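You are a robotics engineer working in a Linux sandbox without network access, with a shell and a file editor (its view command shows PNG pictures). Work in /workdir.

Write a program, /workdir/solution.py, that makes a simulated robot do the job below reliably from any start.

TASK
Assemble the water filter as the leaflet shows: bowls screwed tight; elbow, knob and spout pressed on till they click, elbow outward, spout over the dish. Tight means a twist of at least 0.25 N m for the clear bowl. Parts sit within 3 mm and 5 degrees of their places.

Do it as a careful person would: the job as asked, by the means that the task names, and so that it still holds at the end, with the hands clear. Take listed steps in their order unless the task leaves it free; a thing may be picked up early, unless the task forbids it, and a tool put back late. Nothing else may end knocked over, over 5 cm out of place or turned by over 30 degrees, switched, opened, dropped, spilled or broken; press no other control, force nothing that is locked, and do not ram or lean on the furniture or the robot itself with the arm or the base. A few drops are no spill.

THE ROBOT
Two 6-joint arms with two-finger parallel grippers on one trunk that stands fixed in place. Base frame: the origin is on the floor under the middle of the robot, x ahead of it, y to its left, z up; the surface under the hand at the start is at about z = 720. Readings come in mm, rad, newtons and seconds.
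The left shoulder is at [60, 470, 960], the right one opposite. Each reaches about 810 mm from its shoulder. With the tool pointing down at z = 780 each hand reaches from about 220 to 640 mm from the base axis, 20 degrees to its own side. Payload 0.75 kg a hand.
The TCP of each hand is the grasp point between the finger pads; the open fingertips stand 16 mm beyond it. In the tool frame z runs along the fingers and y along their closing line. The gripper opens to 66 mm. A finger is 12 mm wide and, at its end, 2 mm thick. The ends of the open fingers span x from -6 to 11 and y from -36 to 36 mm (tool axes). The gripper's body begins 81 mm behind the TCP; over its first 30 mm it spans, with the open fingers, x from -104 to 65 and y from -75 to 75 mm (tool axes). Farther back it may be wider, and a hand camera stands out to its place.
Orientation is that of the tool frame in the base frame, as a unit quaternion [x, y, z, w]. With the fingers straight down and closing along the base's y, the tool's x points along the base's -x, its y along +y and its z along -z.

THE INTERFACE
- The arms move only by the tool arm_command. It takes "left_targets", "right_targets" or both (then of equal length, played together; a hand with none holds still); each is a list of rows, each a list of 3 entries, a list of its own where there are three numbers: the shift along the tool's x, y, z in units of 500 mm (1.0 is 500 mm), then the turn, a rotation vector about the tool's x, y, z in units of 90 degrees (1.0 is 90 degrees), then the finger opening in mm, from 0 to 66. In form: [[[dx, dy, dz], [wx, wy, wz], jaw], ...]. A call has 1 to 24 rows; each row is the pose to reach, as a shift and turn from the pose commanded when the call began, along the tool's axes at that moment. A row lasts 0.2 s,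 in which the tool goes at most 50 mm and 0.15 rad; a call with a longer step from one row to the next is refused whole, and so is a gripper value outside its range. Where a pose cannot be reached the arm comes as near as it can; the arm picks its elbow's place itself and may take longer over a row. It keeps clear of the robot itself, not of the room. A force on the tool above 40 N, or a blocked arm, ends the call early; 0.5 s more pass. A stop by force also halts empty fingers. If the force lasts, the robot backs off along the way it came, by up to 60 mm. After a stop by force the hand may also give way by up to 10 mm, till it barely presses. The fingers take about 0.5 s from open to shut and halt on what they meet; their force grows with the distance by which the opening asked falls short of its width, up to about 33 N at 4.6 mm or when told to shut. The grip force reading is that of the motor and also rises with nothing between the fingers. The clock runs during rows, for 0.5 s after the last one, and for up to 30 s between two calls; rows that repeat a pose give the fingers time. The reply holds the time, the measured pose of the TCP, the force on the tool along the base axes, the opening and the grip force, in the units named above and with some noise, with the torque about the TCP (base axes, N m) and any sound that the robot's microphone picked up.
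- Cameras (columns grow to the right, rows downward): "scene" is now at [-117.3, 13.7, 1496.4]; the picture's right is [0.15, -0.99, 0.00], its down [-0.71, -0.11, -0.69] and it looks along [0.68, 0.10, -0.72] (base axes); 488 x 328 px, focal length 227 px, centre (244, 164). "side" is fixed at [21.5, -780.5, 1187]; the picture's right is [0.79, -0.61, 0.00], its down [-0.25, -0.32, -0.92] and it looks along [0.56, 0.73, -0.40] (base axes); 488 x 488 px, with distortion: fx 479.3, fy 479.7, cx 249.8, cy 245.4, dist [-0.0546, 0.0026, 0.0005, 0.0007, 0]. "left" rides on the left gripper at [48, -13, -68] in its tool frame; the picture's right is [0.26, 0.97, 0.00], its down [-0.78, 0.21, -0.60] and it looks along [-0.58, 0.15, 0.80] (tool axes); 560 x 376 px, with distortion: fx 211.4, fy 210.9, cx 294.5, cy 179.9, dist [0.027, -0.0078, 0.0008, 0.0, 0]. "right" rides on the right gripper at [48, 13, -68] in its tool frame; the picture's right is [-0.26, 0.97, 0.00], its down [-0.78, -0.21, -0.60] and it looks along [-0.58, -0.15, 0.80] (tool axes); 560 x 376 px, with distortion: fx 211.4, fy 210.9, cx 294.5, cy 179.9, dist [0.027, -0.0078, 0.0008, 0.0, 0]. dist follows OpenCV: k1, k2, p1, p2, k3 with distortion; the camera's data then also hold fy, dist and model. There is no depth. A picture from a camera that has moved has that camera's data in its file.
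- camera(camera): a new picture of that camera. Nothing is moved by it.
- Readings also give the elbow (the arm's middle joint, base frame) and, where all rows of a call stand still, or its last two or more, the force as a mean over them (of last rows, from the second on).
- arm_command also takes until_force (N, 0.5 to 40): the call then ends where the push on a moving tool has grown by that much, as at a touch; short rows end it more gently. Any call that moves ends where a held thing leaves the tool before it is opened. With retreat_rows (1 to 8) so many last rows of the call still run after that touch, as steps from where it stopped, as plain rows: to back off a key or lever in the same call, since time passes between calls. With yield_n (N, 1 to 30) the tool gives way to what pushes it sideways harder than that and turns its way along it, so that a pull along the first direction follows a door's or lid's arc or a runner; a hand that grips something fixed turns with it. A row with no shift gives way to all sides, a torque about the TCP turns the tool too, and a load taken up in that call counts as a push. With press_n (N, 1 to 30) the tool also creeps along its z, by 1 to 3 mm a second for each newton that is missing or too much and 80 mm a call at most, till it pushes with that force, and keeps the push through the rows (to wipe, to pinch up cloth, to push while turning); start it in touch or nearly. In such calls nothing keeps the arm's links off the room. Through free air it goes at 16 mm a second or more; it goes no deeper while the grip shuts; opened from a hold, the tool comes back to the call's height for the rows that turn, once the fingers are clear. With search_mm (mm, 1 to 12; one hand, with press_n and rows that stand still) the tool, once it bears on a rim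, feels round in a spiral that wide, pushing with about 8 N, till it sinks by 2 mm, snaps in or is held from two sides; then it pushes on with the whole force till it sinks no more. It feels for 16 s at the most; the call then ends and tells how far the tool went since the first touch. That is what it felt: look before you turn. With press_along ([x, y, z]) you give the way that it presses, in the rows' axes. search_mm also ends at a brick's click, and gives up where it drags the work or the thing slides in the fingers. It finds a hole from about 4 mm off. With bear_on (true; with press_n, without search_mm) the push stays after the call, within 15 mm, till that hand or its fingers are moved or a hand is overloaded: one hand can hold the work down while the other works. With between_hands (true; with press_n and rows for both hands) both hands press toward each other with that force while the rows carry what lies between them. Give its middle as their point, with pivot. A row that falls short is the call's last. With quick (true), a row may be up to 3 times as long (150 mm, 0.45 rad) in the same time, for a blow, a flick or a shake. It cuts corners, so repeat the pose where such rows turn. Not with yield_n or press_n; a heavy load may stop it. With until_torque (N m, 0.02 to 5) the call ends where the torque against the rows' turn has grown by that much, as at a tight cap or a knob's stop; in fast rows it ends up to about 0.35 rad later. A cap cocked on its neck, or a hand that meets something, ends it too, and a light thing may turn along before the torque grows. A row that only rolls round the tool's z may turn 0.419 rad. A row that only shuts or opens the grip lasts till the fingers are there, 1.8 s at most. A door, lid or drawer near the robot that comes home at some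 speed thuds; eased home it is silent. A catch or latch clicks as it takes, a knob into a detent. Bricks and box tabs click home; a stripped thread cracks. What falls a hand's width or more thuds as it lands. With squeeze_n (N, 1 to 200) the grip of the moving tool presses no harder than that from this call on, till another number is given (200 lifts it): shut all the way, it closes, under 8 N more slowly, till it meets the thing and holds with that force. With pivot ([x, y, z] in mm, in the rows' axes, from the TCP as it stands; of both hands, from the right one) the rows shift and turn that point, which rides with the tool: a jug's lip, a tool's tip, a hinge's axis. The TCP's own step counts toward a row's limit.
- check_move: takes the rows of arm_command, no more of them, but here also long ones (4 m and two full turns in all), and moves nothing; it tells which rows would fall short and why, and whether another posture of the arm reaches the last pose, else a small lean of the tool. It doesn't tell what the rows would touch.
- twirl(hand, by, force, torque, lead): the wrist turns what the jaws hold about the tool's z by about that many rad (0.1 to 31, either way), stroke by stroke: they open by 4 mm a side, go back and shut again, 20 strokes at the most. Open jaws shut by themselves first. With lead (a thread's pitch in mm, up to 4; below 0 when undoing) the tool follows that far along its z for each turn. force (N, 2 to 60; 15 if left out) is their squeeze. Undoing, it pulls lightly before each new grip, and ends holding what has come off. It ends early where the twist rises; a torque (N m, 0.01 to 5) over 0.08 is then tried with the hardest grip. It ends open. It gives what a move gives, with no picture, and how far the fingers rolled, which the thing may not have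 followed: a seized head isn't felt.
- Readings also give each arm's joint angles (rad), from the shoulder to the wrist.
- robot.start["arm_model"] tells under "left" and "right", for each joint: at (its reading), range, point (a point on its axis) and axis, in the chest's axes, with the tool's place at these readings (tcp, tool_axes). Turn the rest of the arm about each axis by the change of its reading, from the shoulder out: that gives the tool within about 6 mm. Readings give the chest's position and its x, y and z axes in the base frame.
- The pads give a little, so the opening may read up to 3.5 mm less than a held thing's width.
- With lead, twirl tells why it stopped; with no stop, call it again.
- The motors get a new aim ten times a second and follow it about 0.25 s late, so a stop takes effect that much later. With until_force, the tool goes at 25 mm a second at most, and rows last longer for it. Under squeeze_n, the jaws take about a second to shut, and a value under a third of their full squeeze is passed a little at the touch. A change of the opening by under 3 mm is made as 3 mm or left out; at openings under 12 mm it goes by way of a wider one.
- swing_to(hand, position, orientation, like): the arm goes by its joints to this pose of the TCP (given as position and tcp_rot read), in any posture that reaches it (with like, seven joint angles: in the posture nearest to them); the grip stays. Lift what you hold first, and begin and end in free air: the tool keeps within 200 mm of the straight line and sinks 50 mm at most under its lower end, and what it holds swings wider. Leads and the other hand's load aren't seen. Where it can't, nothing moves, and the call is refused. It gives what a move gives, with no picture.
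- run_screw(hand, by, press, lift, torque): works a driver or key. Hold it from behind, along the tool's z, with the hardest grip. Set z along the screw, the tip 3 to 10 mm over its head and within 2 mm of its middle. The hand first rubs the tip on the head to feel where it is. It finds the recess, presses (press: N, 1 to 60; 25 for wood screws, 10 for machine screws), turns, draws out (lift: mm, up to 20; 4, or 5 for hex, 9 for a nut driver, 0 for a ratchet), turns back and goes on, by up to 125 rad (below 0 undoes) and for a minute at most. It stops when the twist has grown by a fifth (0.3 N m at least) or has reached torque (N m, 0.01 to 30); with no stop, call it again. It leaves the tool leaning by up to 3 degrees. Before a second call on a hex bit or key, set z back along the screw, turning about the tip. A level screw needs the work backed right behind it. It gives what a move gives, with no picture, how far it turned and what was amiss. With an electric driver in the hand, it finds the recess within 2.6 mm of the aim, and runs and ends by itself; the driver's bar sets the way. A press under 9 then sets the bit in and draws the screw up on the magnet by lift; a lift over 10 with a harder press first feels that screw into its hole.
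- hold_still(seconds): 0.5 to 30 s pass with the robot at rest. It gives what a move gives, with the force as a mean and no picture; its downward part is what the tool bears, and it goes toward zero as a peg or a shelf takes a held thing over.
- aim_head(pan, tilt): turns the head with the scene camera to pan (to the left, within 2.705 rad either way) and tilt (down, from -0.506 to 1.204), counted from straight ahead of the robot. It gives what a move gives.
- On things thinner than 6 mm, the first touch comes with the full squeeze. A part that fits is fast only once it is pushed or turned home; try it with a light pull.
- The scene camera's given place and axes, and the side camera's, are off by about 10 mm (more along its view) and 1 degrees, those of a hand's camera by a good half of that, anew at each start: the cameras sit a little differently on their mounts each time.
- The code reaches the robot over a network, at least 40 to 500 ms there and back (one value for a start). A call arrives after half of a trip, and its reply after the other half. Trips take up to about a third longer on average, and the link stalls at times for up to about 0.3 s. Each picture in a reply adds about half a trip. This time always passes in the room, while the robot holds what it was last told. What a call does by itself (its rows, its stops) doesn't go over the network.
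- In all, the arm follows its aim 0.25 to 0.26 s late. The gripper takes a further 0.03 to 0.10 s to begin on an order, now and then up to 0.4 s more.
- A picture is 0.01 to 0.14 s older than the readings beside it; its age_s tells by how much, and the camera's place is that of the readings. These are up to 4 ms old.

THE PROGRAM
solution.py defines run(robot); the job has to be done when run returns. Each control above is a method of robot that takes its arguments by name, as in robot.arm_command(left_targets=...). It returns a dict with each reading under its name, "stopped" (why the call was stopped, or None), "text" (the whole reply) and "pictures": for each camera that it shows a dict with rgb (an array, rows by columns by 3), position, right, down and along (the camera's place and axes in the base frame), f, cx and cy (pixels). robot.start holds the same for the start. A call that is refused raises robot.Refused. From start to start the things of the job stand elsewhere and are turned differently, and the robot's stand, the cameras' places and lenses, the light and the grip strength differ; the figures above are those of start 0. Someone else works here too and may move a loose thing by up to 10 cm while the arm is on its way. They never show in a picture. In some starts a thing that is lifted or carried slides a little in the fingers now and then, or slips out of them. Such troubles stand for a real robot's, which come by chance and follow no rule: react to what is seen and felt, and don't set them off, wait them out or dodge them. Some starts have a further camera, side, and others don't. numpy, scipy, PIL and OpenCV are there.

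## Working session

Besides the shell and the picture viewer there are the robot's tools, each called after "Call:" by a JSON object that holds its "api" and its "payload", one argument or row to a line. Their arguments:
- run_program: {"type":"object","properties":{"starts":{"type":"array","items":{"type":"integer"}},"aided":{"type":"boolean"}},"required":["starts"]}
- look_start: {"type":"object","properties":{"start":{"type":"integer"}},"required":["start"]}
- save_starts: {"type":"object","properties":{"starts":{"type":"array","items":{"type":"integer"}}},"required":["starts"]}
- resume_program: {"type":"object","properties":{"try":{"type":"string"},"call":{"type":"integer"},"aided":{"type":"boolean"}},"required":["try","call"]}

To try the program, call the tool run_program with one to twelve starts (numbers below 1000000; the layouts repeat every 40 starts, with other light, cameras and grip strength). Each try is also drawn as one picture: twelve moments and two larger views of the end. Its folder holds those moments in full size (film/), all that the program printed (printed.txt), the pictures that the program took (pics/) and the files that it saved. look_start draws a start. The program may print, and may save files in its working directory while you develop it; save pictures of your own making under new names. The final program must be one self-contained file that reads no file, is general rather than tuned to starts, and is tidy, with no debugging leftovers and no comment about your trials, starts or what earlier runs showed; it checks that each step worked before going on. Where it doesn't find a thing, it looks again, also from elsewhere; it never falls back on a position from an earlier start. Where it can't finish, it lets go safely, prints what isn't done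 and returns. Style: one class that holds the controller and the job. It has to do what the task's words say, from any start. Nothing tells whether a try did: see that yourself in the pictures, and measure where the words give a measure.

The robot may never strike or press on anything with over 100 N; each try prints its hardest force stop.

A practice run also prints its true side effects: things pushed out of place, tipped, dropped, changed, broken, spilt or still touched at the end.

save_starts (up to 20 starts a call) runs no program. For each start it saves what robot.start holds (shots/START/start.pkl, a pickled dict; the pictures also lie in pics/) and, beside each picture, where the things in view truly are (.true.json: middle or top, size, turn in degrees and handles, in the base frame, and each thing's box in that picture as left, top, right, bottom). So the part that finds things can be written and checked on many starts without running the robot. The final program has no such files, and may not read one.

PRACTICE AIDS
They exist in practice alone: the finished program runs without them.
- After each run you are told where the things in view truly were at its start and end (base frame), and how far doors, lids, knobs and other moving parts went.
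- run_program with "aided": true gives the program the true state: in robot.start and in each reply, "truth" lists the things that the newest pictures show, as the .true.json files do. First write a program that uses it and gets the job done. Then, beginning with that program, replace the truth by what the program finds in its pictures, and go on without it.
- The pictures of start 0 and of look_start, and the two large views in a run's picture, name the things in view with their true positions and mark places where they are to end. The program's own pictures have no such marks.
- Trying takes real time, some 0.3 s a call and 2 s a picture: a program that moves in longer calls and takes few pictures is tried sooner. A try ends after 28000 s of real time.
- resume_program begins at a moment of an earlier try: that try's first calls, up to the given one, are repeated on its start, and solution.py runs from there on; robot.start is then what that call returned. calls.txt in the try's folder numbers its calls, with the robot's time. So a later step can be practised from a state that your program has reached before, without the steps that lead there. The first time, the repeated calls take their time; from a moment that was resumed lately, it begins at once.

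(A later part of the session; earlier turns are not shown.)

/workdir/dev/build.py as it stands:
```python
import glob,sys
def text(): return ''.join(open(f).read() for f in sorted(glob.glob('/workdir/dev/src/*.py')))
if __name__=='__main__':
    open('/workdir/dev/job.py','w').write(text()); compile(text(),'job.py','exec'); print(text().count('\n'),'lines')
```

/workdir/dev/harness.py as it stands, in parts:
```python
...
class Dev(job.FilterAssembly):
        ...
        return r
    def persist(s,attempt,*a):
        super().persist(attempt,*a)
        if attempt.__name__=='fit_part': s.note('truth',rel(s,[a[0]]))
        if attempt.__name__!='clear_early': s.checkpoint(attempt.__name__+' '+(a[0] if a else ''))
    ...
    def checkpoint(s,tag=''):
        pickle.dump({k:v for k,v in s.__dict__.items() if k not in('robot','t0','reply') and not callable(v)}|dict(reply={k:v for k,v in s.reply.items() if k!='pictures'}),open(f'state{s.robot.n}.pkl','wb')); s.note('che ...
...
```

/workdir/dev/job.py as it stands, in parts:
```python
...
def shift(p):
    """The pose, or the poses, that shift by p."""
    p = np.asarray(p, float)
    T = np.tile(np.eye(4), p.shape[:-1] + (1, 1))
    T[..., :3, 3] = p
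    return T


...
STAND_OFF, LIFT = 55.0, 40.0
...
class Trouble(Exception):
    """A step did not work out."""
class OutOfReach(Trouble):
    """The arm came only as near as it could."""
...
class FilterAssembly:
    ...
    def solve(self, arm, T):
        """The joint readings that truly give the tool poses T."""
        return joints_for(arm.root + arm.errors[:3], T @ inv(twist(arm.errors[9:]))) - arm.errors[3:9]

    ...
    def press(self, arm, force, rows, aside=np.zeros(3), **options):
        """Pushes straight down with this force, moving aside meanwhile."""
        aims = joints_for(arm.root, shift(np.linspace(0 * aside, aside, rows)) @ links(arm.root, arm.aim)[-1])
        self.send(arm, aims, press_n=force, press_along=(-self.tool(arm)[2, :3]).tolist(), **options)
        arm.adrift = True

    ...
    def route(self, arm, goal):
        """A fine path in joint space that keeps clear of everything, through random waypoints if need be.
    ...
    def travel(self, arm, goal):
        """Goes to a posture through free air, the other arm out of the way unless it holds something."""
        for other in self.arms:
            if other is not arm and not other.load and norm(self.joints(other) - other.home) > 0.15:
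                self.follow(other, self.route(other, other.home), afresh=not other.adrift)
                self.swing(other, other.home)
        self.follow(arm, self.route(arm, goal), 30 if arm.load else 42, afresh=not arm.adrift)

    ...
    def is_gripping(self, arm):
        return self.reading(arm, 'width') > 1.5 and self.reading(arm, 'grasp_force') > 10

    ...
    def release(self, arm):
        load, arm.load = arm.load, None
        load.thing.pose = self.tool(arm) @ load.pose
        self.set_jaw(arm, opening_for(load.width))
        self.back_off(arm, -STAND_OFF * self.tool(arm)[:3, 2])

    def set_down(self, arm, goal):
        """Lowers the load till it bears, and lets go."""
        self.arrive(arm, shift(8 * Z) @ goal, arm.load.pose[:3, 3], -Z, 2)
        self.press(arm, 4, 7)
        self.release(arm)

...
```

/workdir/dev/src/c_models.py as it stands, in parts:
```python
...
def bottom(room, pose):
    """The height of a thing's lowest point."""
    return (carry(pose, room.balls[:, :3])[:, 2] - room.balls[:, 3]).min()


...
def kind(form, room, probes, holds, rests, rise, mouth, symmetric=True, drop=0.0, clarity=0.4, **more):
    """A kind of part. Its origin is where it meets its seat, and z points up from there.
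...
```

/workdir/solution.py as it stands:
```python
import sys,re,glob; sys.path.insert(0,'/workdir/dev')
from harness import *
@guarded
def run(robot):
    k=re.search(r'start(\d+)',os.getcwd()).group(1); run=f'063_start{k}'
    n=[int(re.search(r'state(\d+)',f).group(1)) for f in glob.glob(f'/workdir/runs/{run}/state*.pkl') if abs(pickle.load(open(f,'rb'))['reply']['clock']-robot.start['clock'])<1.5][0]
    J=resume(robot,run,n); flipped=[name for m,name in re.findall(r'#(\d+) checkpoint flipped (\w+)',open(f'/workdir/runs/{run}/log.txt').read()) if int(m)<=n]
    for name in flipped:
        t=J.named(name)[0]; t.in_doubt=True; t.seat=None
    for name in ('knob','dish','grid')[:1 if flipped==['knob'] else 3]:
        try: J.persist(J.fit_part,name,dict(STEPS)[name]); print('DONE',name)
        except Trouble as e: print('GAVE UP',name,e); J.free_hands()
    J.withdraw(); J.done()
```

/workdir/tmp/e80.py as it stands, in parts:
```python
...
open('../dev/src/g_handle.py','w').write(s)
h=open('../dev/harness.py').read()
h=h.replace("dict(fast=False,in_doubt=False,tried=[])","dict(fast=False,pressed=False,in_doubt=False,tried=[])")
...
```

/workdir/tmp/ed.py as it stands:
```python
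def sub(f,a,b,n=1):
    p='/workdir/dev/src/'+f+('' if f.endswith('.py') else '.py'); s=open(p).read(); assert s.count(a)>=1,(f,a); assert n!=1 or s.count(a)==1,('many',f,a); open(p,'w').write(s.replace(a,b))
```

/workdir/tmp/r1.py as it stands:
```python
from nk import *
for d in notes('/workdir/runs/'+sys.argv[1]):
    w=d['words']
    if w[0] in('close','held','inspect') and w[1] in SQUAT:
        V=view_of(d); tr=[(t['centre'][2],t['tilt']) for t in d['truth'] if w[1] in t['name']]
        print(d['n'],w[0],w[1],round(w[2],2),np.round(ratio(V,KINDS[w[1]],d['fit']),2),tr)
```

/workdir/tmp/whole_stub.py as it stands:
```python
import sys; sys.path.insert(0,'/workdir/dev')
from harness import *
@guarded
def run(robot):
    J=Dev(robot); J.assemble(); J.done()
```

Call:
{"api": "resume_program", "payload": {
  "try": "063_start253",
  "call": 312,
  "aided": true
}}

```text
start 253: the program ran to its end; ended at 1046 s after 234 calls; force stops 0; side effects: none; picture: runs/070_start253/film.png
truly, at the start (base frame, mm): red seal ring middle [311.0, 122.0, 734.0], turned -87.0 degrees; sediment candle middle [506.0, 316.0, 767.0], turned 17.0 degrees; red seal ring middle [314.0, 40.0, 734.0], turned -90.0 degrees; carbon candle middle [332.0, 357.0, 767.0], turned -40.0 degrees; red seal ring middle [316.0, -36.0, 734.0], turned -92.0 degrees; ceramic candle middle [586.0, 304.0, 767.0], turned 84.0 degrees; drip dish middle [339.0, -411.0, 732.0], turned 97.0 degrees; drip grid middle [298.0, -246.0, 727.0], turned 164.0 degrees; clear bowl middle [317.0, 218.0, 748.0], turned -122.0 degrees; clear bowl middle [436.0, 454.0, 748.0], turned -47.0 degrees; clear bowl middle [533.0, 46.0, 748.0], turned -106.0 degrees; blue inlet elbow middle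 [480.0, -327.0, 729.0], turned -135.0 degrees; green knob middle [278.0, -167.0, 730.0], turned 160.0 degrees; chrome spout middle [653.0, -401.0, 730.0], turned -31.0 degrees; filter base middle [425.0, 2.0, 746.0], turned -90.0 degrees; leaflet middle [693.0, 10.0, 853.0], turned -89.0 degrees
truly, at the end (base frame, mm): red seal ring middle [311.0, 122.0, 734.0], turned -87.0 degrees; sediment candle middle [506.0, 316.0, 767.0], turned 17.0 degrees; red seal ring middle [314.0, 40.0, 734.0], turned -90.0 degrees; carbon candle middle [332.0, 357.0, 767.0], turned -40.0 degrees; red seal ring middle [316.0, -36.0, 734.0], turned -92.0 degrees; ceramic candle middle [586.0, 304.0, 767.0], turned 84.0 degrees; drip dish middle [425.0, -182.0, 743.0], turned 130.0 degrees; drip grid middle [424.0, -182.0, 756.0], turned -3.0 degrees; clear bowl middle [317.0, 218.0, 748.0], turned -122.0 degrees; clear bowl middle [436.0, 454.0, 748.0], turned -47.0 degrees; clear bowl middle [533.0, 46.0, 748.0], turned -106.0 degrees; blue inlet elbow middle [480.0, -327.0, 729.0], turned -135.0 degrees; green knob middle [397.0, -112.0, 759.0], turned 68.0 degrees; chrome spout middle [653.0, -401.0, 730.0], turned -31.0 degrees
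Mishap: the fingers missed the knob.
DONE knob
DONE dish
Mishap: the grid lies the other way round.
Mishap: the grid is not where it was.
DONE grid
calls 546 real 282s cpu 44s sim 1046.0 mem 142
```

```bash
cd /workdir && grep -a -v "settled\|base \|weak\|lowered\|push" runs/070_start253/log.txt | cut -c1-150; cd tmp; python3 r1.py 070_start253 | cut -c1-80 | grep -v dish
```

```text
#331 found knob 1.04 0.67 [360.3 -61.1 722.2 -0.00 -0.01 -0.00]
#340 found grid 1.09 0.81 [289.1 -180.3 714.9 0.06 -0.02 -0.00]
#340 move knob right 0.85 0.81 0.00 28 True
#342 close knob 0.67 34 [0.49 1.11 0.11 -0.07 0.06 -0.07]
#344 close knob 0.45 23 [0.47 -0.45 -0.04 -0.02 0.06 -0.00]
#348 gripped [30.2] [32.8]
#348 trouble the fingers missed the knob
#371 found knob 1.14 0.85 [352.4 -55.6 732.4 0.34 1.50 -0.35]
#371 move knob right 7.10 27.33 25.00 28 False
#374 close knob 0.90 47 [-0.03 0.66 -0.06 2.99 0.05 -0.12]
#376 close knob 0.81 43 [-0.05 0.08 -0.11 -0.23 0.07 0.01]
#380 gripped [24.8] [32.7]
#382 held knob 0.97 34 [1.23 0.05 2.03 -0.17 0.27 0.04] [24.8]
#385 held knob 0.97 35 [0.04 -0.02 0.07 -0.03 0.25 -0.01] [24.8]
#392 move knob right 1.52 40.00 50.00 28 True
#394 close knob 0.92 55 [1.21 -0.89 1.49 -1.14 -0.04 -0.00]
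#396 close knob 0.97 57 [1.11 0.04 -0.55 -0.24 -0.17 0.00]
#399 gripped [25.6] [32.6]
#401 held knob 0.98 47 [-0.08 -0.36 -1.49 -0.92 -0.72 -0.02] [25.6]
#403 held knob 0.94 45 [0.14 0.09 0.06 0.13 -0.62 -0.01] [25.6]
#418 inspect knob 1.00 60 [0.12 0.34 -0.04 0.05 -0.02 -2.20]
#418 checkpoint fit_part knob
#418 move dish right 1.33 8.97 10.00 56 True
#420 close dish 0.79 103 [0.37 0.47 -0.11 0.59 -0.81 0.14]
#422 close dish 0.87 114 [0.21 0.57 -0.02 0.96 -0.45 0.01]
#428 gripped [54.4] [32.9]
#430 held dish 0.94 104 [-0.87 -0.88 0.10 0.10 0.04 0.00] [54.4]
#432 held dish 0.80 90 [-0.19 -0.15 0.13 -0.21 0.19 -0.01] [54.4]
#447 inspect dish 0.67 206 [-0.14 0.68 -0.92 -0.62 0.28 1.48]
#447 checkpoint fit_part dish
#447 move grid right 1.00 6.14 10.00 56 True
#449 close grid 0.98 58 [-0.16 0.41 -0.31 -0.18 0.25 4.3]
#451 close grid 0.95 56 [0.19 0.28 -2.15 -1.03 0.13 -0.03]
#451 trouble the grid lies the other way round
#462 move grid right 8.04 32.44 67.20 56 False
#466 close grid 1.00 49 [0.21 -0.35 -0.93 -1.30 -0.18 2.65]
#468 close grid 1.00 54 [-0.21 -0.34 0.11 -1.07 -0.12 0.03]
#472 gripped [54.0] [32.1]
#474 held grid 1.00 48 [-0.00 -0.12 -0.03 -0.70 -0.42 0.02] [54.0]
#477 held grid 0.96 47 [-0.04 0.06 0.30 0.10 0.13 0.00] [54.0]
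#484 move grid right 1.40 31.90 50.00 56 True
#487 close grid 0.00 0 [-0.24 -1.55 -1.14 1.45 -0.03 -0.27]
#487 trouble the grid is not where it was
#510 found grid 1.28 0.98 [435.9 -534.5 718.4 -0.01 -0.06 -0.01]
#510 move grid right 1.01 6.32 10.00 56 True
#512 close grid 1.00 59 [0.17 -0.04 -0.30 0.60 0.40 4.0]
#514 close grid 1.00 59 [-0.11 -0.07 -0.41 0.19 1.18 0.02]
#518 gripped [54.0] [32.9]
#520 held grid 1.00 47 [0.37 -0.18 0.56 0.37 1.36 0.01] [54.0]
#522 held grid 0.96 46 [-0.33 -0.16 0.46 0.10 1.24 -0.02] [54.0]
#539 inspect grid 0.85 142 [0.11 0.91 -1.83 0.58 -1.59 0.19]
#539 checkpoint fit_part grid
342 close knob 0.67 [  0.65   0.96 120.  ] [(733.0, 89)]
344 close knob 0.45 [  0.76   0.93 120.  ] [(733.0, 89)]
374 close knob 0.9 [  0.48  -0.68 120.  ] [(733.0, 88)]
376 close knob 0.81 [  0.42  -0.71 120.  ] [(733.0, 88)]
382 held knob 0.97 [  0.26  -0.79 120.  ] [(771.0, 87)]
385 held knob 0.97 [  0.15  -0.79 120.  ] [(775.0, 89)]
394 close knob 0.92 [  0.9    0.45 120.  ] [(733.0, 88)]
396 close knob 0.97 [  0.9    0.39 120.  ] [(733.0, 88)]
401 held knob 0.98 [  0.88   0.32 120.  ] [(770.0, 88)]
403 held knob 0.94 [  0.94   0.33 120.  ] [(787.0, 1)]
418 inspect knob 1.0 [  0.93   0.5  120.  ] [(759.0, 0)]
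449 close grid 0.98 [  0.69   0.99 120.  ] [(727.0, 180)]
451 close grid 0.95 [  0.78   0.97 120.  ] [(727.0, 180)]
466 close grid 1.0 [  0.82  -0.94 120.  ] [(727.0, 180)]
468 close grid 1.0 [  0.7   -0.96 120.  ] [(727.0, 180)]
474 held grid 1.0 [  0.56  -0.98 120.  ] [(766.0, 180)]
477 held grid 0.96 [  0.87  -0.98 120.  ] [(792.0, 79)]
487 close grid 0.0 [  0.64   0.43 120.  ] [(727.0, 0)]
512 close grid 1.0 [  0.4    0.99 120.  ] [(727.0, 0)]
514 close grid 1.0 [  0.39   0.97 120.  ] [(727.0, 0)]
520 held grid 1.0 [  0.39   0.95 120.  ] [(767.0, 0)]
522 held grid 0.96 [  0.41   0.94 120.  ] [(778.0, 1)]
539 inspect grid 0.85 [  0.49   0.94 120.  ] [(756.0, 0)]
```

Call:
{"api": "resume_program", "payload": {
  "try": "063_start248",
  "call": 274,
  "aided": true
}}

```text
start 248: the program ran to its end; ended at 1252 s after 456 calls; force stops 0; side effects: wf dish is still touched; picture: runs/071_start248/film.png
truly, at the start (base frame, mm): red seal ring middle [414.0, 86.0, 734.0], turned -89.0 degrees; sediment candle middle [678.0, 347.0, 767.0], turned 137.0 degrees; red seal ring middle [415.0, -20.0, 734.0], turned -95.0 degrees; carbon candle middle [389.0, 338.0, 767.0], turned -148.0 degrees; red seal ring middle [414.0, -97.0, 734.0], turned -90.0 degrees; ceramic candle middle [632.0, 240.0, 767.0], turned -27.0 degrees; drip dish middle [415.0, -253.0, 732.0], turned 170.0 degrees; drip grid middle [409.0, -424.0, 727.0], turned -177.0 degrees; clear bowl middle [586.0, 363.0, 748.0], turned 85.0 degrees; clear bowl middle [457.0, 434.0, 748.0], turned 30.0 degrees; clear bowl middle [453.0, 241.0, 748.0], turned -154.0 degrees; blue inlet elbow middle [518.0, -360.0, 729.0], turned -72.0 degrees; green knob middle [560.0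, -429.0, 730.0], turned -121.0 degrees; chrome spout middle [654.0, -413.0, 735.0], turned 166.0 degrees; filter base middle [525.0, -48.0, 746.0], turned -90.0 degrees; leaflet middle [739.0, -41.0, 853.0], turned -90.0 degrees
truly, at the end (base frame, mm): red seal ring middle [414.0, 86.0, 734.0], turned -89.0 degrees; sediment candle middle [678.0, 347.0, 767.0], turned 137.0 degrees; red seal ring middle [415.0, -20.0, 734.0], turned -95.0 degrees; carbon candle middle [389.0, 338.0, 767.0], turned -148.0 degrees; red seal ring middle [414.0, -97.0, 734.0], turned -90.0 degrees; ceramic candle middle [632.0, 240.0, 767.0], turned -27.0 degrees; drip dish middle [531.0, -250.0, 762.0], turned -105.0 degrees; drip grid middle [523.0, -234.0, 738.0], turned 27.0 degrees; clear bowl middle [586.0, 363.0, 748.0], turned 85.0 degrees; clear bowl middle [457.0, 434.0, 748.0], turned 30.0 degrees; clear bowl middle [453.0, 241.0, 748.0], turned -154.0 degrees; blue inlet elbow middle [507.0, -401.0, 729.0], turned -62.0 degrees; green knob middle [495.0, -162.0, 759.0], turned 114.0 degrees; chrome spout middle [654.0, -413.0, 735.0], turned 166.0 degrees; filter base middle [524.0, -49.0, 746.0], turned -90.0 degrees; leaflet middle [739.0, -41.0, 853.0], turned -90.0 degrees
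Mishap: the knob lies the other way round.
DONE knob
Mishap: the dish does not go into its seat.
Mishap: the dish does not go into its seat.
Mishap: the dish does not go into its seat.
Mishap: there is no free way for the arm.
Mishap: there is no free way for the arm.
Mishap: there is no free way for the arm.
GAVE UP dish there is no free way for the arm
EXC Trouble('there is no free way for the arm') route:1330 < travel:1338 < free_hands:2018 < run:12 < run:86
```

Call:
{"api": "resume_program", "payload": {
  "try": "063_start240",
  "call": 314,
  "aided": true
}}

```text
start 240: the program ran to its end; ended at 1100 s after 234 calls; force stops 0; side effects: none; picture: runs/072_start240/film.png
truly, at the start (base frame, mm): red seal ring middle [413.0, 131.0, 734.0], turned -87.0 degrees; sediment candle middle [644.0, 362.0, 767.0], turned -2.0 degrees; red seal ring middle [415.0, 55.0, 734.0], turned -94.0 degrees; carbon candle middle [491.0, 352.0, 767.0], turned 129.0 degrees; red seal ring middle [414.0, -56.0, 734.0], turned -86.0 degrees; ceramic candle middle [382.0, 397.0, 767.0], turned -106.0 degrees; drip dish middle [544.0, -294.0, 732.0], turned -94.0 degrees; drip grid middle [418.0, -246.0, 727.0], turned -118.0 degrees; clear bowl middle [391.0, 258.0, 748.0], turned -57.0 degrees; clear bowl middle [658.0, 456.0, 748.0], turned 155.0 degrees; clear bowl middle [637.0, 153.0, 748.0], turned 56.0 degrees; blue inlet elbow middle [455.0, -432.0, 729.0], turned -60.0 degrees; green knob middle [557.0, -381.0, 730.0], turned 80.0 degrees; chrome spout middle [689.0, -293.0, 730.0], turned -14.0 degrees; filter base middle [525.0, 2.0, 746.0], turned -90.0 degrees
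truly, at the end (base frame, mm): red seal ring middle [413.0, 131.0, 734.0], turned -87.0 degrees; sediment candle middle [644.0, 362.0, 767.0], turned -2.0 degrees; red seal ring middle [415.0, 55.0, 734.0], turned -94.0 degrees; carbon candle middle [491.0, 352.0, 767.0], turned 129.0 degrees; red seal ring middle [414.0, -56.0, 734.0], turned -86.0 degrees; ceramic candle middle [382.0, 397.0, 767.0], turned -106.0 degrees; drip dish middle [531.0, -183.0, 743.0], turned 105.0 degrees; drip grid middle [532.0, -184.0, 756.0], turned -19.0 degrees; clear bowl middle [391.0, 258.0, 748.0], turned -57.0 degrees; clear bowl middle [658.0, 456.0, 748.0], turned 155.0 degrees; clear bowl middle [637.0, 153.0, 748.0], turned 56.0 degrees; blue inlet elbow middle [455.0, -432.0, 729.0], turned -60.0 degrees; green knob middle [685.0, -5.0, 731.0], turned -72.0 degrees; chrome spout middle [689.0, -293.0, 730.0], turned -14.0 degrees
Mishap: no hand can bring the knob to its seat.
Mishap: no hand can bring the knob to its seat.
Mishap: no hand can bring the knob to its seat.
Mishap: no hand can bring the knob to its seat.
Mishap: no hand can bring the knob to its seat.
Mishap: no hand can bring the knob to its seat.
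GAVE UP knob no hand can bring the knob to its seat
DONE dish
DONE grid
calls 548 real 332s cpu 30s sim 1099.5 mem 130
```

```bash
cd /workdir && grep -a -v "settled\|base \|weak\|push" runs/071_start248/log.txt | cut -c1-150 | awk 'NR<32'; echo ...;  grep -a -v "settled\|weak\|push" runs/071_start248/log.txt | cut -c1-150 | tail -22; grep -a "found\|move\|inspect" runs/072_start240/log.txt | cut -c1-120
```

```text
#289 found knob 1.20 0.97 [472.8 -339.9 719.1 0.01 -0.02 0.00]
#299 found dish 0.88 0.62 [597.2 -252.8 722.1 -0.00 0.09 -0.01]
#308 found grid 0.71 0.56 [521.8 -244.5 733.3 0.03 -0.04 -0.00]
#308 move knob right 0.66 1.41 0.00 28 True
#310 close knob 0.97 57 [-0.68 0.43 0.95 -0.40 0.20 -0.20]
#312 close knob 0.93 56 [-0.16 -0.05 0.38 -0.07 -0.04 -0.00]
#312 trouble the knob lies the other way round
#321 move knob right 6.52 39.89 50.00 28 False
#323 close knob 0.90 54 [-1.41 -0.19 0.24 -0.10 -0.03 5.8]
#325 close knob 0.80 48 [0.20 0.11 1.25 -0.01 0.21 0.00]
#329 gripped [25.6] [29.9]
#331 held knob 0.95 36 [-0.42 -1.04 -0.63 0.34 -0.05 0.03] [25.6]
#334 held knob 0.94 34 [-0.00 -0.41 1.87 -2.14 0.56 -0.01] [25.0]
#340 move knob right 1.50 40.00 50.00 28 True
#342 close knob 0.93 56 [0.59 2.17 1.99 -1.17 0.03 -0.00]
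#344 close knob 0.97 57 [0.95 0.06 -0.33 0.72 -0.03 0.00]
#347 gripped [25.4] [29.8]
#349 held knob 0.96 46 [1.14 -0.33 -1.87 -0.90 -1.46 -0.01] [25.4]
#351 held knob 0.76 41 [-0.63 0.07 -2.14 -0.02 9.7 0.16] [25.4]
#355 lowered knob [0.41 -0.53 19.3 -0.08 -0.32 0.13] [-3.2 -4.0 0.90] None
#357 lowered knob [-0.27 0.60 12.8 0.31 -0.27 -0.59] [-6.0 -5.3 6.9] None
#358 lowered knob [-1.13 -0.72 6.4 2.03 -1.39 -0.04] [0.10 0.60 0.40] stopped in row 7 (right hand): it sank and bears again, or is held from two side
#358 lowered knob [-1.13 -0.72 6.4 2.03 -1.39 -0.04] [0.10 0.60 0.40] stopped in row 7 (right hand): it sank and bears again, or is held from two side
#367 inspect knob 0.98 48 [-0.49 -0.17 -0.07 -0.14 -0.36 0.16]
#367 checkpoint fit_part knob
#367 move dish right 1.89 15.65 20.00 56 True
#369 close dish 0.67 89 [-0.27 2.88 -0.48 -0.44 -2.67 4.5]
#371 close dish 0.71 94 [1.34 -0.84 -2.38 0.37 -1.39 -0.04]
#377 gripped [54.3] [30.7]
#379 held dish 0.90 95 [2.30 -1.25 0.43 -0.56 -2.24 0.03] [54.3]
#381 held dish 0.87 93 [0.04 0.04 0.03 0.16 -0.25 0.00] [54.3]
...
#634 base 0.89 85 [-0.63 0.15 -0.12 -0.19 -0.08 0.05]
#641 lowered dish [0.20 -0.51 13.3 -0.17 0.30 -0.13] [1.50 -1.80 6.1] None
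#643 lowered dish [-2.59 3.1 13.2 0.37 0.74 -0.25] [-1.50 -2.60 3.3] None
#644 lowered dish [-7.6 -1.40 13.2 0.42 0.61 -0.51] [-6.2 -3.3 4.3] None
#644 lowered dish [-7.6 -1.40 13.2 0.42 0.61 -0.51] [-6.2 -3.3 4.3] None
#646 trouble the dish does not go into its seat
#662 base 0.90 897 [0.15 -0.42 0.22 -0.19 -0.08 -0.04]
#710 found dish 0.95 0.68 [603.6 -253.2 717.7 -0.01 0.02 0.12]
#710 move dish right 2.38 28.67 30.00 56 True
#712 close dish 0.84 104 [-1.45 0.36 0.56 0.42 0.02 1.98]
#714 close dish 0.87 93 [-0.12 -0.07 1.67 0.50 -0.01 -0.04]
#718 gripped [53.3] [30.1]
#720 held dish 0.84 79 [0.45 0.46 1.02 -0.31 -0.13 -0.01] [53.3]
#722 held dish 0.92 85 [0.09 0.27 -0.10 1.23 -0.93 0.02] [53.3]
#722 base 0.73 32 [0.75 0.77 -0.17 -0.01 0.00 0.13]
#725 lowered dish [0.28 -0.02 15.5 -0.10 0.25 0.07] [-7.2 -2.10 6.5] None
#727 lowered dish [5.3 -2.12 15.1 -0.18 -0.74 -0.22] [-0.30 0.00 4.7] None
#728 lowered dish [-4.4 -9.6 15.6 -0.29 -1.07 0.11] [6.4 4.3 5.9] None
#728 lowered dish [-4.4 -9.6 15.6 -0.29 -1.07 0.11] [6.4 4.3 5.9] None
#730 trouble there is no free way for the arm
#730 trouble there is no free way for the arm
#730 trouble there is no free way for the arm
#332 found knob 1.20 0.90 [678.2 -7.9 720.2 0.00 -0.00 -0.00]
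#341 found dish 0.77 0.51 [541.2 -247.4 721.0 0.05 0.04 -0.00]
#349 found grid 1.01 0.73 [477.2 -224.6 719.2 0.04 -0.13 0.00]
#368 found knob 1.20 0.90 [679.4 -7.7 721.5 -0.01 0.00 -0.00]
#386 found knob 1.18 0.88 [680.8 -7.1 719.8 0.01 0.02 -0.00]
#405 found knob 1.26 0.95 [679.2 -8.3 722.0 0.01 -0.01 0.00]
#425 found knob 1.22 0.91 [679.6 -7.8 720.7 -0.00 -0.01 -0.00]
#443 found knob 1.24 0.92 [678.9 -7.9 721.2 0.01 0.00 -0.00]
#462 found knob 1.19 0.87 [680.0 -7.6 721.1 -0.04 0.03 0.00]
#462 move dish right 1.47 6.25 10.00 56 True
#495 inspect dish 0.66 205 [0.40 0.24 -0.85 0.15 1.00 0.32]
#495 move grid right 0.93 7.95 0.00 56 True
#541 inspect grid 0.71 120 [1.12 -0.57 -1.50 0.47 0.15 1.49]
```

```bash
cd /workdir && python3 - <<'EOF'
s=open('dev/harness.py').read()
s=s.replace("    def persist(s,attempt,*a):","""    def route(s,arm,goal):
        try: return super().route(arm,goal)
        except Trouble:
            s.failed_route=(arm.name,goal); s.checkpoint('no route'); raise
    def persist(s,attempt,*a):""",1)
open('dev/harness.py','w').write(s)
EOF
grep -a "^#72[6-9]\|^#730" runs/071_start248/calls_dev.txt | sed 's/left_[a-z_ ]*: [^|]*|//g; s/chest[^|]*|//g' | cut -c1-900; grep -a -B6 -A3 "no free way" runs/058_start302/log.txt | cut -c1-160
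```

```text
#726 arm_command {'right_targets': 6} :: clock: 1233.3 |         right_position: [529.9, -237.2, 764.0] | right_tcp_rot: [0.469, 0.851, 0.113, -0.205] | right_wrist_force: [-5.2, -3.3, 15.6] | right_moment: [-0.21, 0.45, 0.06] | right_width: 53.2 | right_grasp_force: 29.6 | right_joint angles: [0.291, 0.949, 0.0, 1.124, 0.483, 1.244, 1.1] | right_elbow: [327.2, -390.1, 1086.1] | right joints allow a turn about the tool's z of: [1.92, -4.014] |   head pan, tilt: [-0.052, 0.831] | 
#727 arm_command {'right_targets': 6, 'press_n': 4, 'press_along': [-0.49, -0.0, 0.87]} :: clock: 1235.2 |          right_position: [529.7, -237.2, 764.3] | right_tcp_rot: [0.469, 0.851, 0.113, -0.205] | right_wrist_force: [-0.3, 0.0, 4.7] | right_mean force: [-2.08, -1.38, 9.16] | right_moment: [-0.01, 0.05, -0.02] | right_width: 53.2 | right_grasp_force: 29.5 | right_joint angles: [0.293, 0.949, 0.0, 1.124, 0.482, 1.246, 1.1] | right_elbow: [327.2, -390.1, 1086.1] | right joints allow a turn about the tool's z of: [1.92, -4.014] |   head pan, tilt: [-0.052, 0.831] | 
#728 arm_command {'right_targets': 7, 'press_n': 4, 'press_along': [-0.49, -0.0, 0.87], 'search_mm': 4} :: clock: 1249.8 |          right_position: [531.1, -249.4, 764.8] | right_tcp_rot: [0.466, 0.853, 0.115, -0.205] | right_wrist_force: [6.4, 4.3, 5.9] | right_mean force: [-0.36, 0.29, 5.51] | right_moment: [0.02, 0.28, -0.04] | right_width: 53.2 | right_grasp_force: 29.2 | right_joint angles: [0.269, 0.939, 0.0, 1.141, 0.482, 1.246, 1.068] | right_elbow: [326.9, -396.2, 1089.1] | right joints allow a turn about the tool's z of: [1.92, -4.014] | the right tool went since the first touch: [1.3, -12.5, 0.2] |   head pan, tilt: [-0.052, 0.831] | 
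#729 arm_command {'right_targets': 1} :: clock: 1250.7 |         right_position: [530.2, -256.7, 769.7] | right_tcp_rot: [0.467, 0.854, 0.11, -0.202] | right_wrist_force: [5.9, 1.5, -2.5] | right_moment: [0.06, -0.07, 0.03] | right_width: 53.2 | right_grasp_force: 29.5 | right_joint angles: [0.26, 0.922, 0.0, 1.157, 0.466, 1.251, 1.07] | right_elbow: [326.0, -398.9, 1094.0] | right joints allow a turn about the tool's z of: [1.92, -4.014] |   head pan, tilt: [-0.052, 0.831] | 
#730 swing_to {'hand': 'right', 'position': [537.23, -254.67, 784.07], 'orientation': [0.46, 0.86, 0.12, -0.19]} :: clock: 1251.5 |         right_position: [531.5, -256.7, 769.3] | right_tcp_rot: [0.468, 0.854, 0.111, -0.199] | right_wrist_force: [2.8, 0.6, -0.5] | right_moment: [0.0, 0.03, 0.03] | right_width: 53.2 | right_grasp_force: 29.9 | right_joint angles: [0.26, 0.92, 0.0, 1.159, 0.466, 1.244, 1.07] | right_elbow: [326.0, -398.9, 1094.0] |   head pan, tilt: [-0.052, 0.831] | 
#575 move elbow left 2.99 30.00 30.00 19 True
#580 close elbow 0.86 93 [2.94 0.39 -0.43 -0.18 -0.77 -5.1]
#582 close elbow 0.90 76 [-0.68 1.05 -0.13 1.91 1.65 -0.17]
#585 settled 2 [-0.31 0.24 -0.28 -0.10 0.12 -0.22]
#586 gripped [17.6] [32.2]
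#588 held elbow 0.91 88 [0.66 0.17 0.57 -0.37 0.29 0.11] [17.6]
#588 trouble there is no free way for the arm
#592 settled 2 [0.53 0.32 1.70 0.08 -0.08 0.11]
#606 base 0.80 290 [-0.28 0.02 0.32 0.07 0.07 0.06]
#617 found elbow 0.86 0.68 [233.9 -74.4 718.9 0.01 -0.01 0.97]
```

Call:
{"api": "resume_program", "payload": {
  "try": "063_start248",
  "call": 274,
  "aided": true
}}

```text
start 248: the program ran to its end; ended at 2474 s after 1136 calls; force stops 0; side effects: none; picture: runs/073_start248/film.png
truly, at the start (base frame, mm): red seal ring middle [414.0, 86.0, 734.0], turned -89.0 degrees; sediment candle middle [678.0, 347.0, 767.0], turned 137.0 degrees; red seal ring middle [415.0, -20.0, 734.0], turned -95.0 degrees; carbon candle middle [389.0, 338.0, 767.0], turned -148.0 degrees; red seal ring middle [414.0, -97.0, 734.0], turned -90.0 degrees; ceramic candle middle [632.0, 240.0, 767.0], turned -27.0 degrees; drip dish middle [415.0, -253.0, 732.0], turned 170.0 degrees; drip grid middle [409.0, -424.0, 727.0], turned -177.0 degrees; clear bowl middle [586.0, 363.0, 748.0], turned 85.0 degrees; clear bowl middle [457.0, 434.0, 748.0], turned 30.0 degrees; clear bowl middle [453.0, 241.0, 748.0], turned -154.0 degrees; blue inlet elbow middle [518.0, -360.0, 729.0], turned -72.0 degrees; green knob middle [560.0, -429.0, 730.0], turned -121.0 degrees; chrome spout middle [654.0, -413.0, 735.0], turned 166.0 degrees; filter base middle [525.0, -48.0, 746.0], turned -90.0 degrees; leaflet middle [739.0, -41.0, 853.0], turned -90.0 degrees
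truly, at the end (base frame, mm): red seal ring middle [414.0, 86.0, 734.0], turned -89.0 degrees; sediment candle middle [678.0, 347.0, 767.0], turned 137.0 degrees; red seal ring middle [415.0, -20.0, 734.0], turned -95.0 degrees; carbon candle middle [389.0, 338.0, 767.0], turned -148.0 degrees; red seal ring middle [414.0, -97.0, 734.0], turned -90.0 degrees; ceramic candle middle [632.0, 240.0, 767.0], turned -27.0 degrees; drip dish middle [614.0, -252.0, 732.0], turned -160.0 degrees; drip grid middle [525.0, -232.0, 738.0], turned 30.0 degrees; clear bowl middle [586.0, 363.0, 748.0], turned 85.0 degrees; clear bowl middle [457.0, 434.0, 748.0], turned 30.0 degrees; clear bowl middle [453.0, 241.0, 748.0], turned -154.0 degrees; blue inlet elbow middle [507.0, -401.0, 729.0], turned -62.0 degrees; green knob middle [497.0, -162.0, 759.0], turned -22.0 degrees; chrome spout middle [654.0, -413.0, 735.0], turned 166.0 degrees
Mishap: the knob lies the other way round.
DONE knob
Mishap: the dish does not go into its seat.
Mishap: the dish does not go into its seat.
Mishap: the dish does not go into its seat.
Mishap: the dish does not go into its seat.
Mishap: the dish does not go into its seat.
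Mishap: the dish does not go into its seat.
GAVE UP dish the dish does not go into its seat
Mishap: the grid is not where it was.
Mishap: no hand can bring the grid to its seat.
Mishap: the grid is not where it was.
Mishap: the grid is not where it was.
Mishap: the grid is not where it was.
Mishap: the grid is not where it was.
Mishap: no hand can bring the grid to its seat.
Mishap: the grid is not where it was.
Mishap: the grid is not where it was.
GAVE UP grid it would not go
calls 1410 real 1270s cpu 105s sim 2473.8 mem 276
```

```bash
cd /workdir/tmp && cat > e17.py <<'EOF'
from ed import sub
sub('f_plan',"raise Trouble('there is no free way for the arm')","raise OutOfReach('there is no free way for the arm')")
sub('d_robot','"""The arm came only as near as it could."""','"""The arm cannot get to where it was sent."""')
sub('g_handle','''    def free_hands(self):
        """Puts back what a hand still carries, and draws the hands out from among the parts."""
        for arm in self.arms:
            load = arm.load
            if load and load.origin is not None and self.is_gripping(arm):
                goal = shift(max(load.floor - bottom(load.thing.kind.room, load.origin @ load.pose), 0) * Z) @ load.origin
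                self.travel(arm, self.solve(arm, shift(LIFT * Z) @ goal))
                self.set_down(arm, goal)
''','''    def put_back(self, arm):
        """Sets the load down where it was taken or, if there is no way there, right below the hand."""
        load = arm.load
        goal = shift(max(load.floor - bottom(load.thing.kind.room, load.origin @ load.pose), 0) * Z) @ load.origin
        try:
            self.travel(arm, self.solve(arm, shift(LIFT * Z) @ goal))
        except OutOfReach:
            for _ in range(3):
                self.press(arm, 3, 24)
            self.release(arm)
        else:
            self.set_down(arm, goal)

    def free_hands(self):
        """Puts back what a hand still carries, and draws the hands out from among the parts."""
        for arm in self.arms:
            if arm.load and arm.load.origin is not None and self.is_gripping(arm):
                self.put_back(arm)
''')
EOF
python3 e17.py; cd ..; python3 dev/build.py; cp tmp/whole_stub.py solution.py; rm -rf runs/0{54,56,57}_*/pics runs/07[13]_*/pics
```

```text
2145 lines
```

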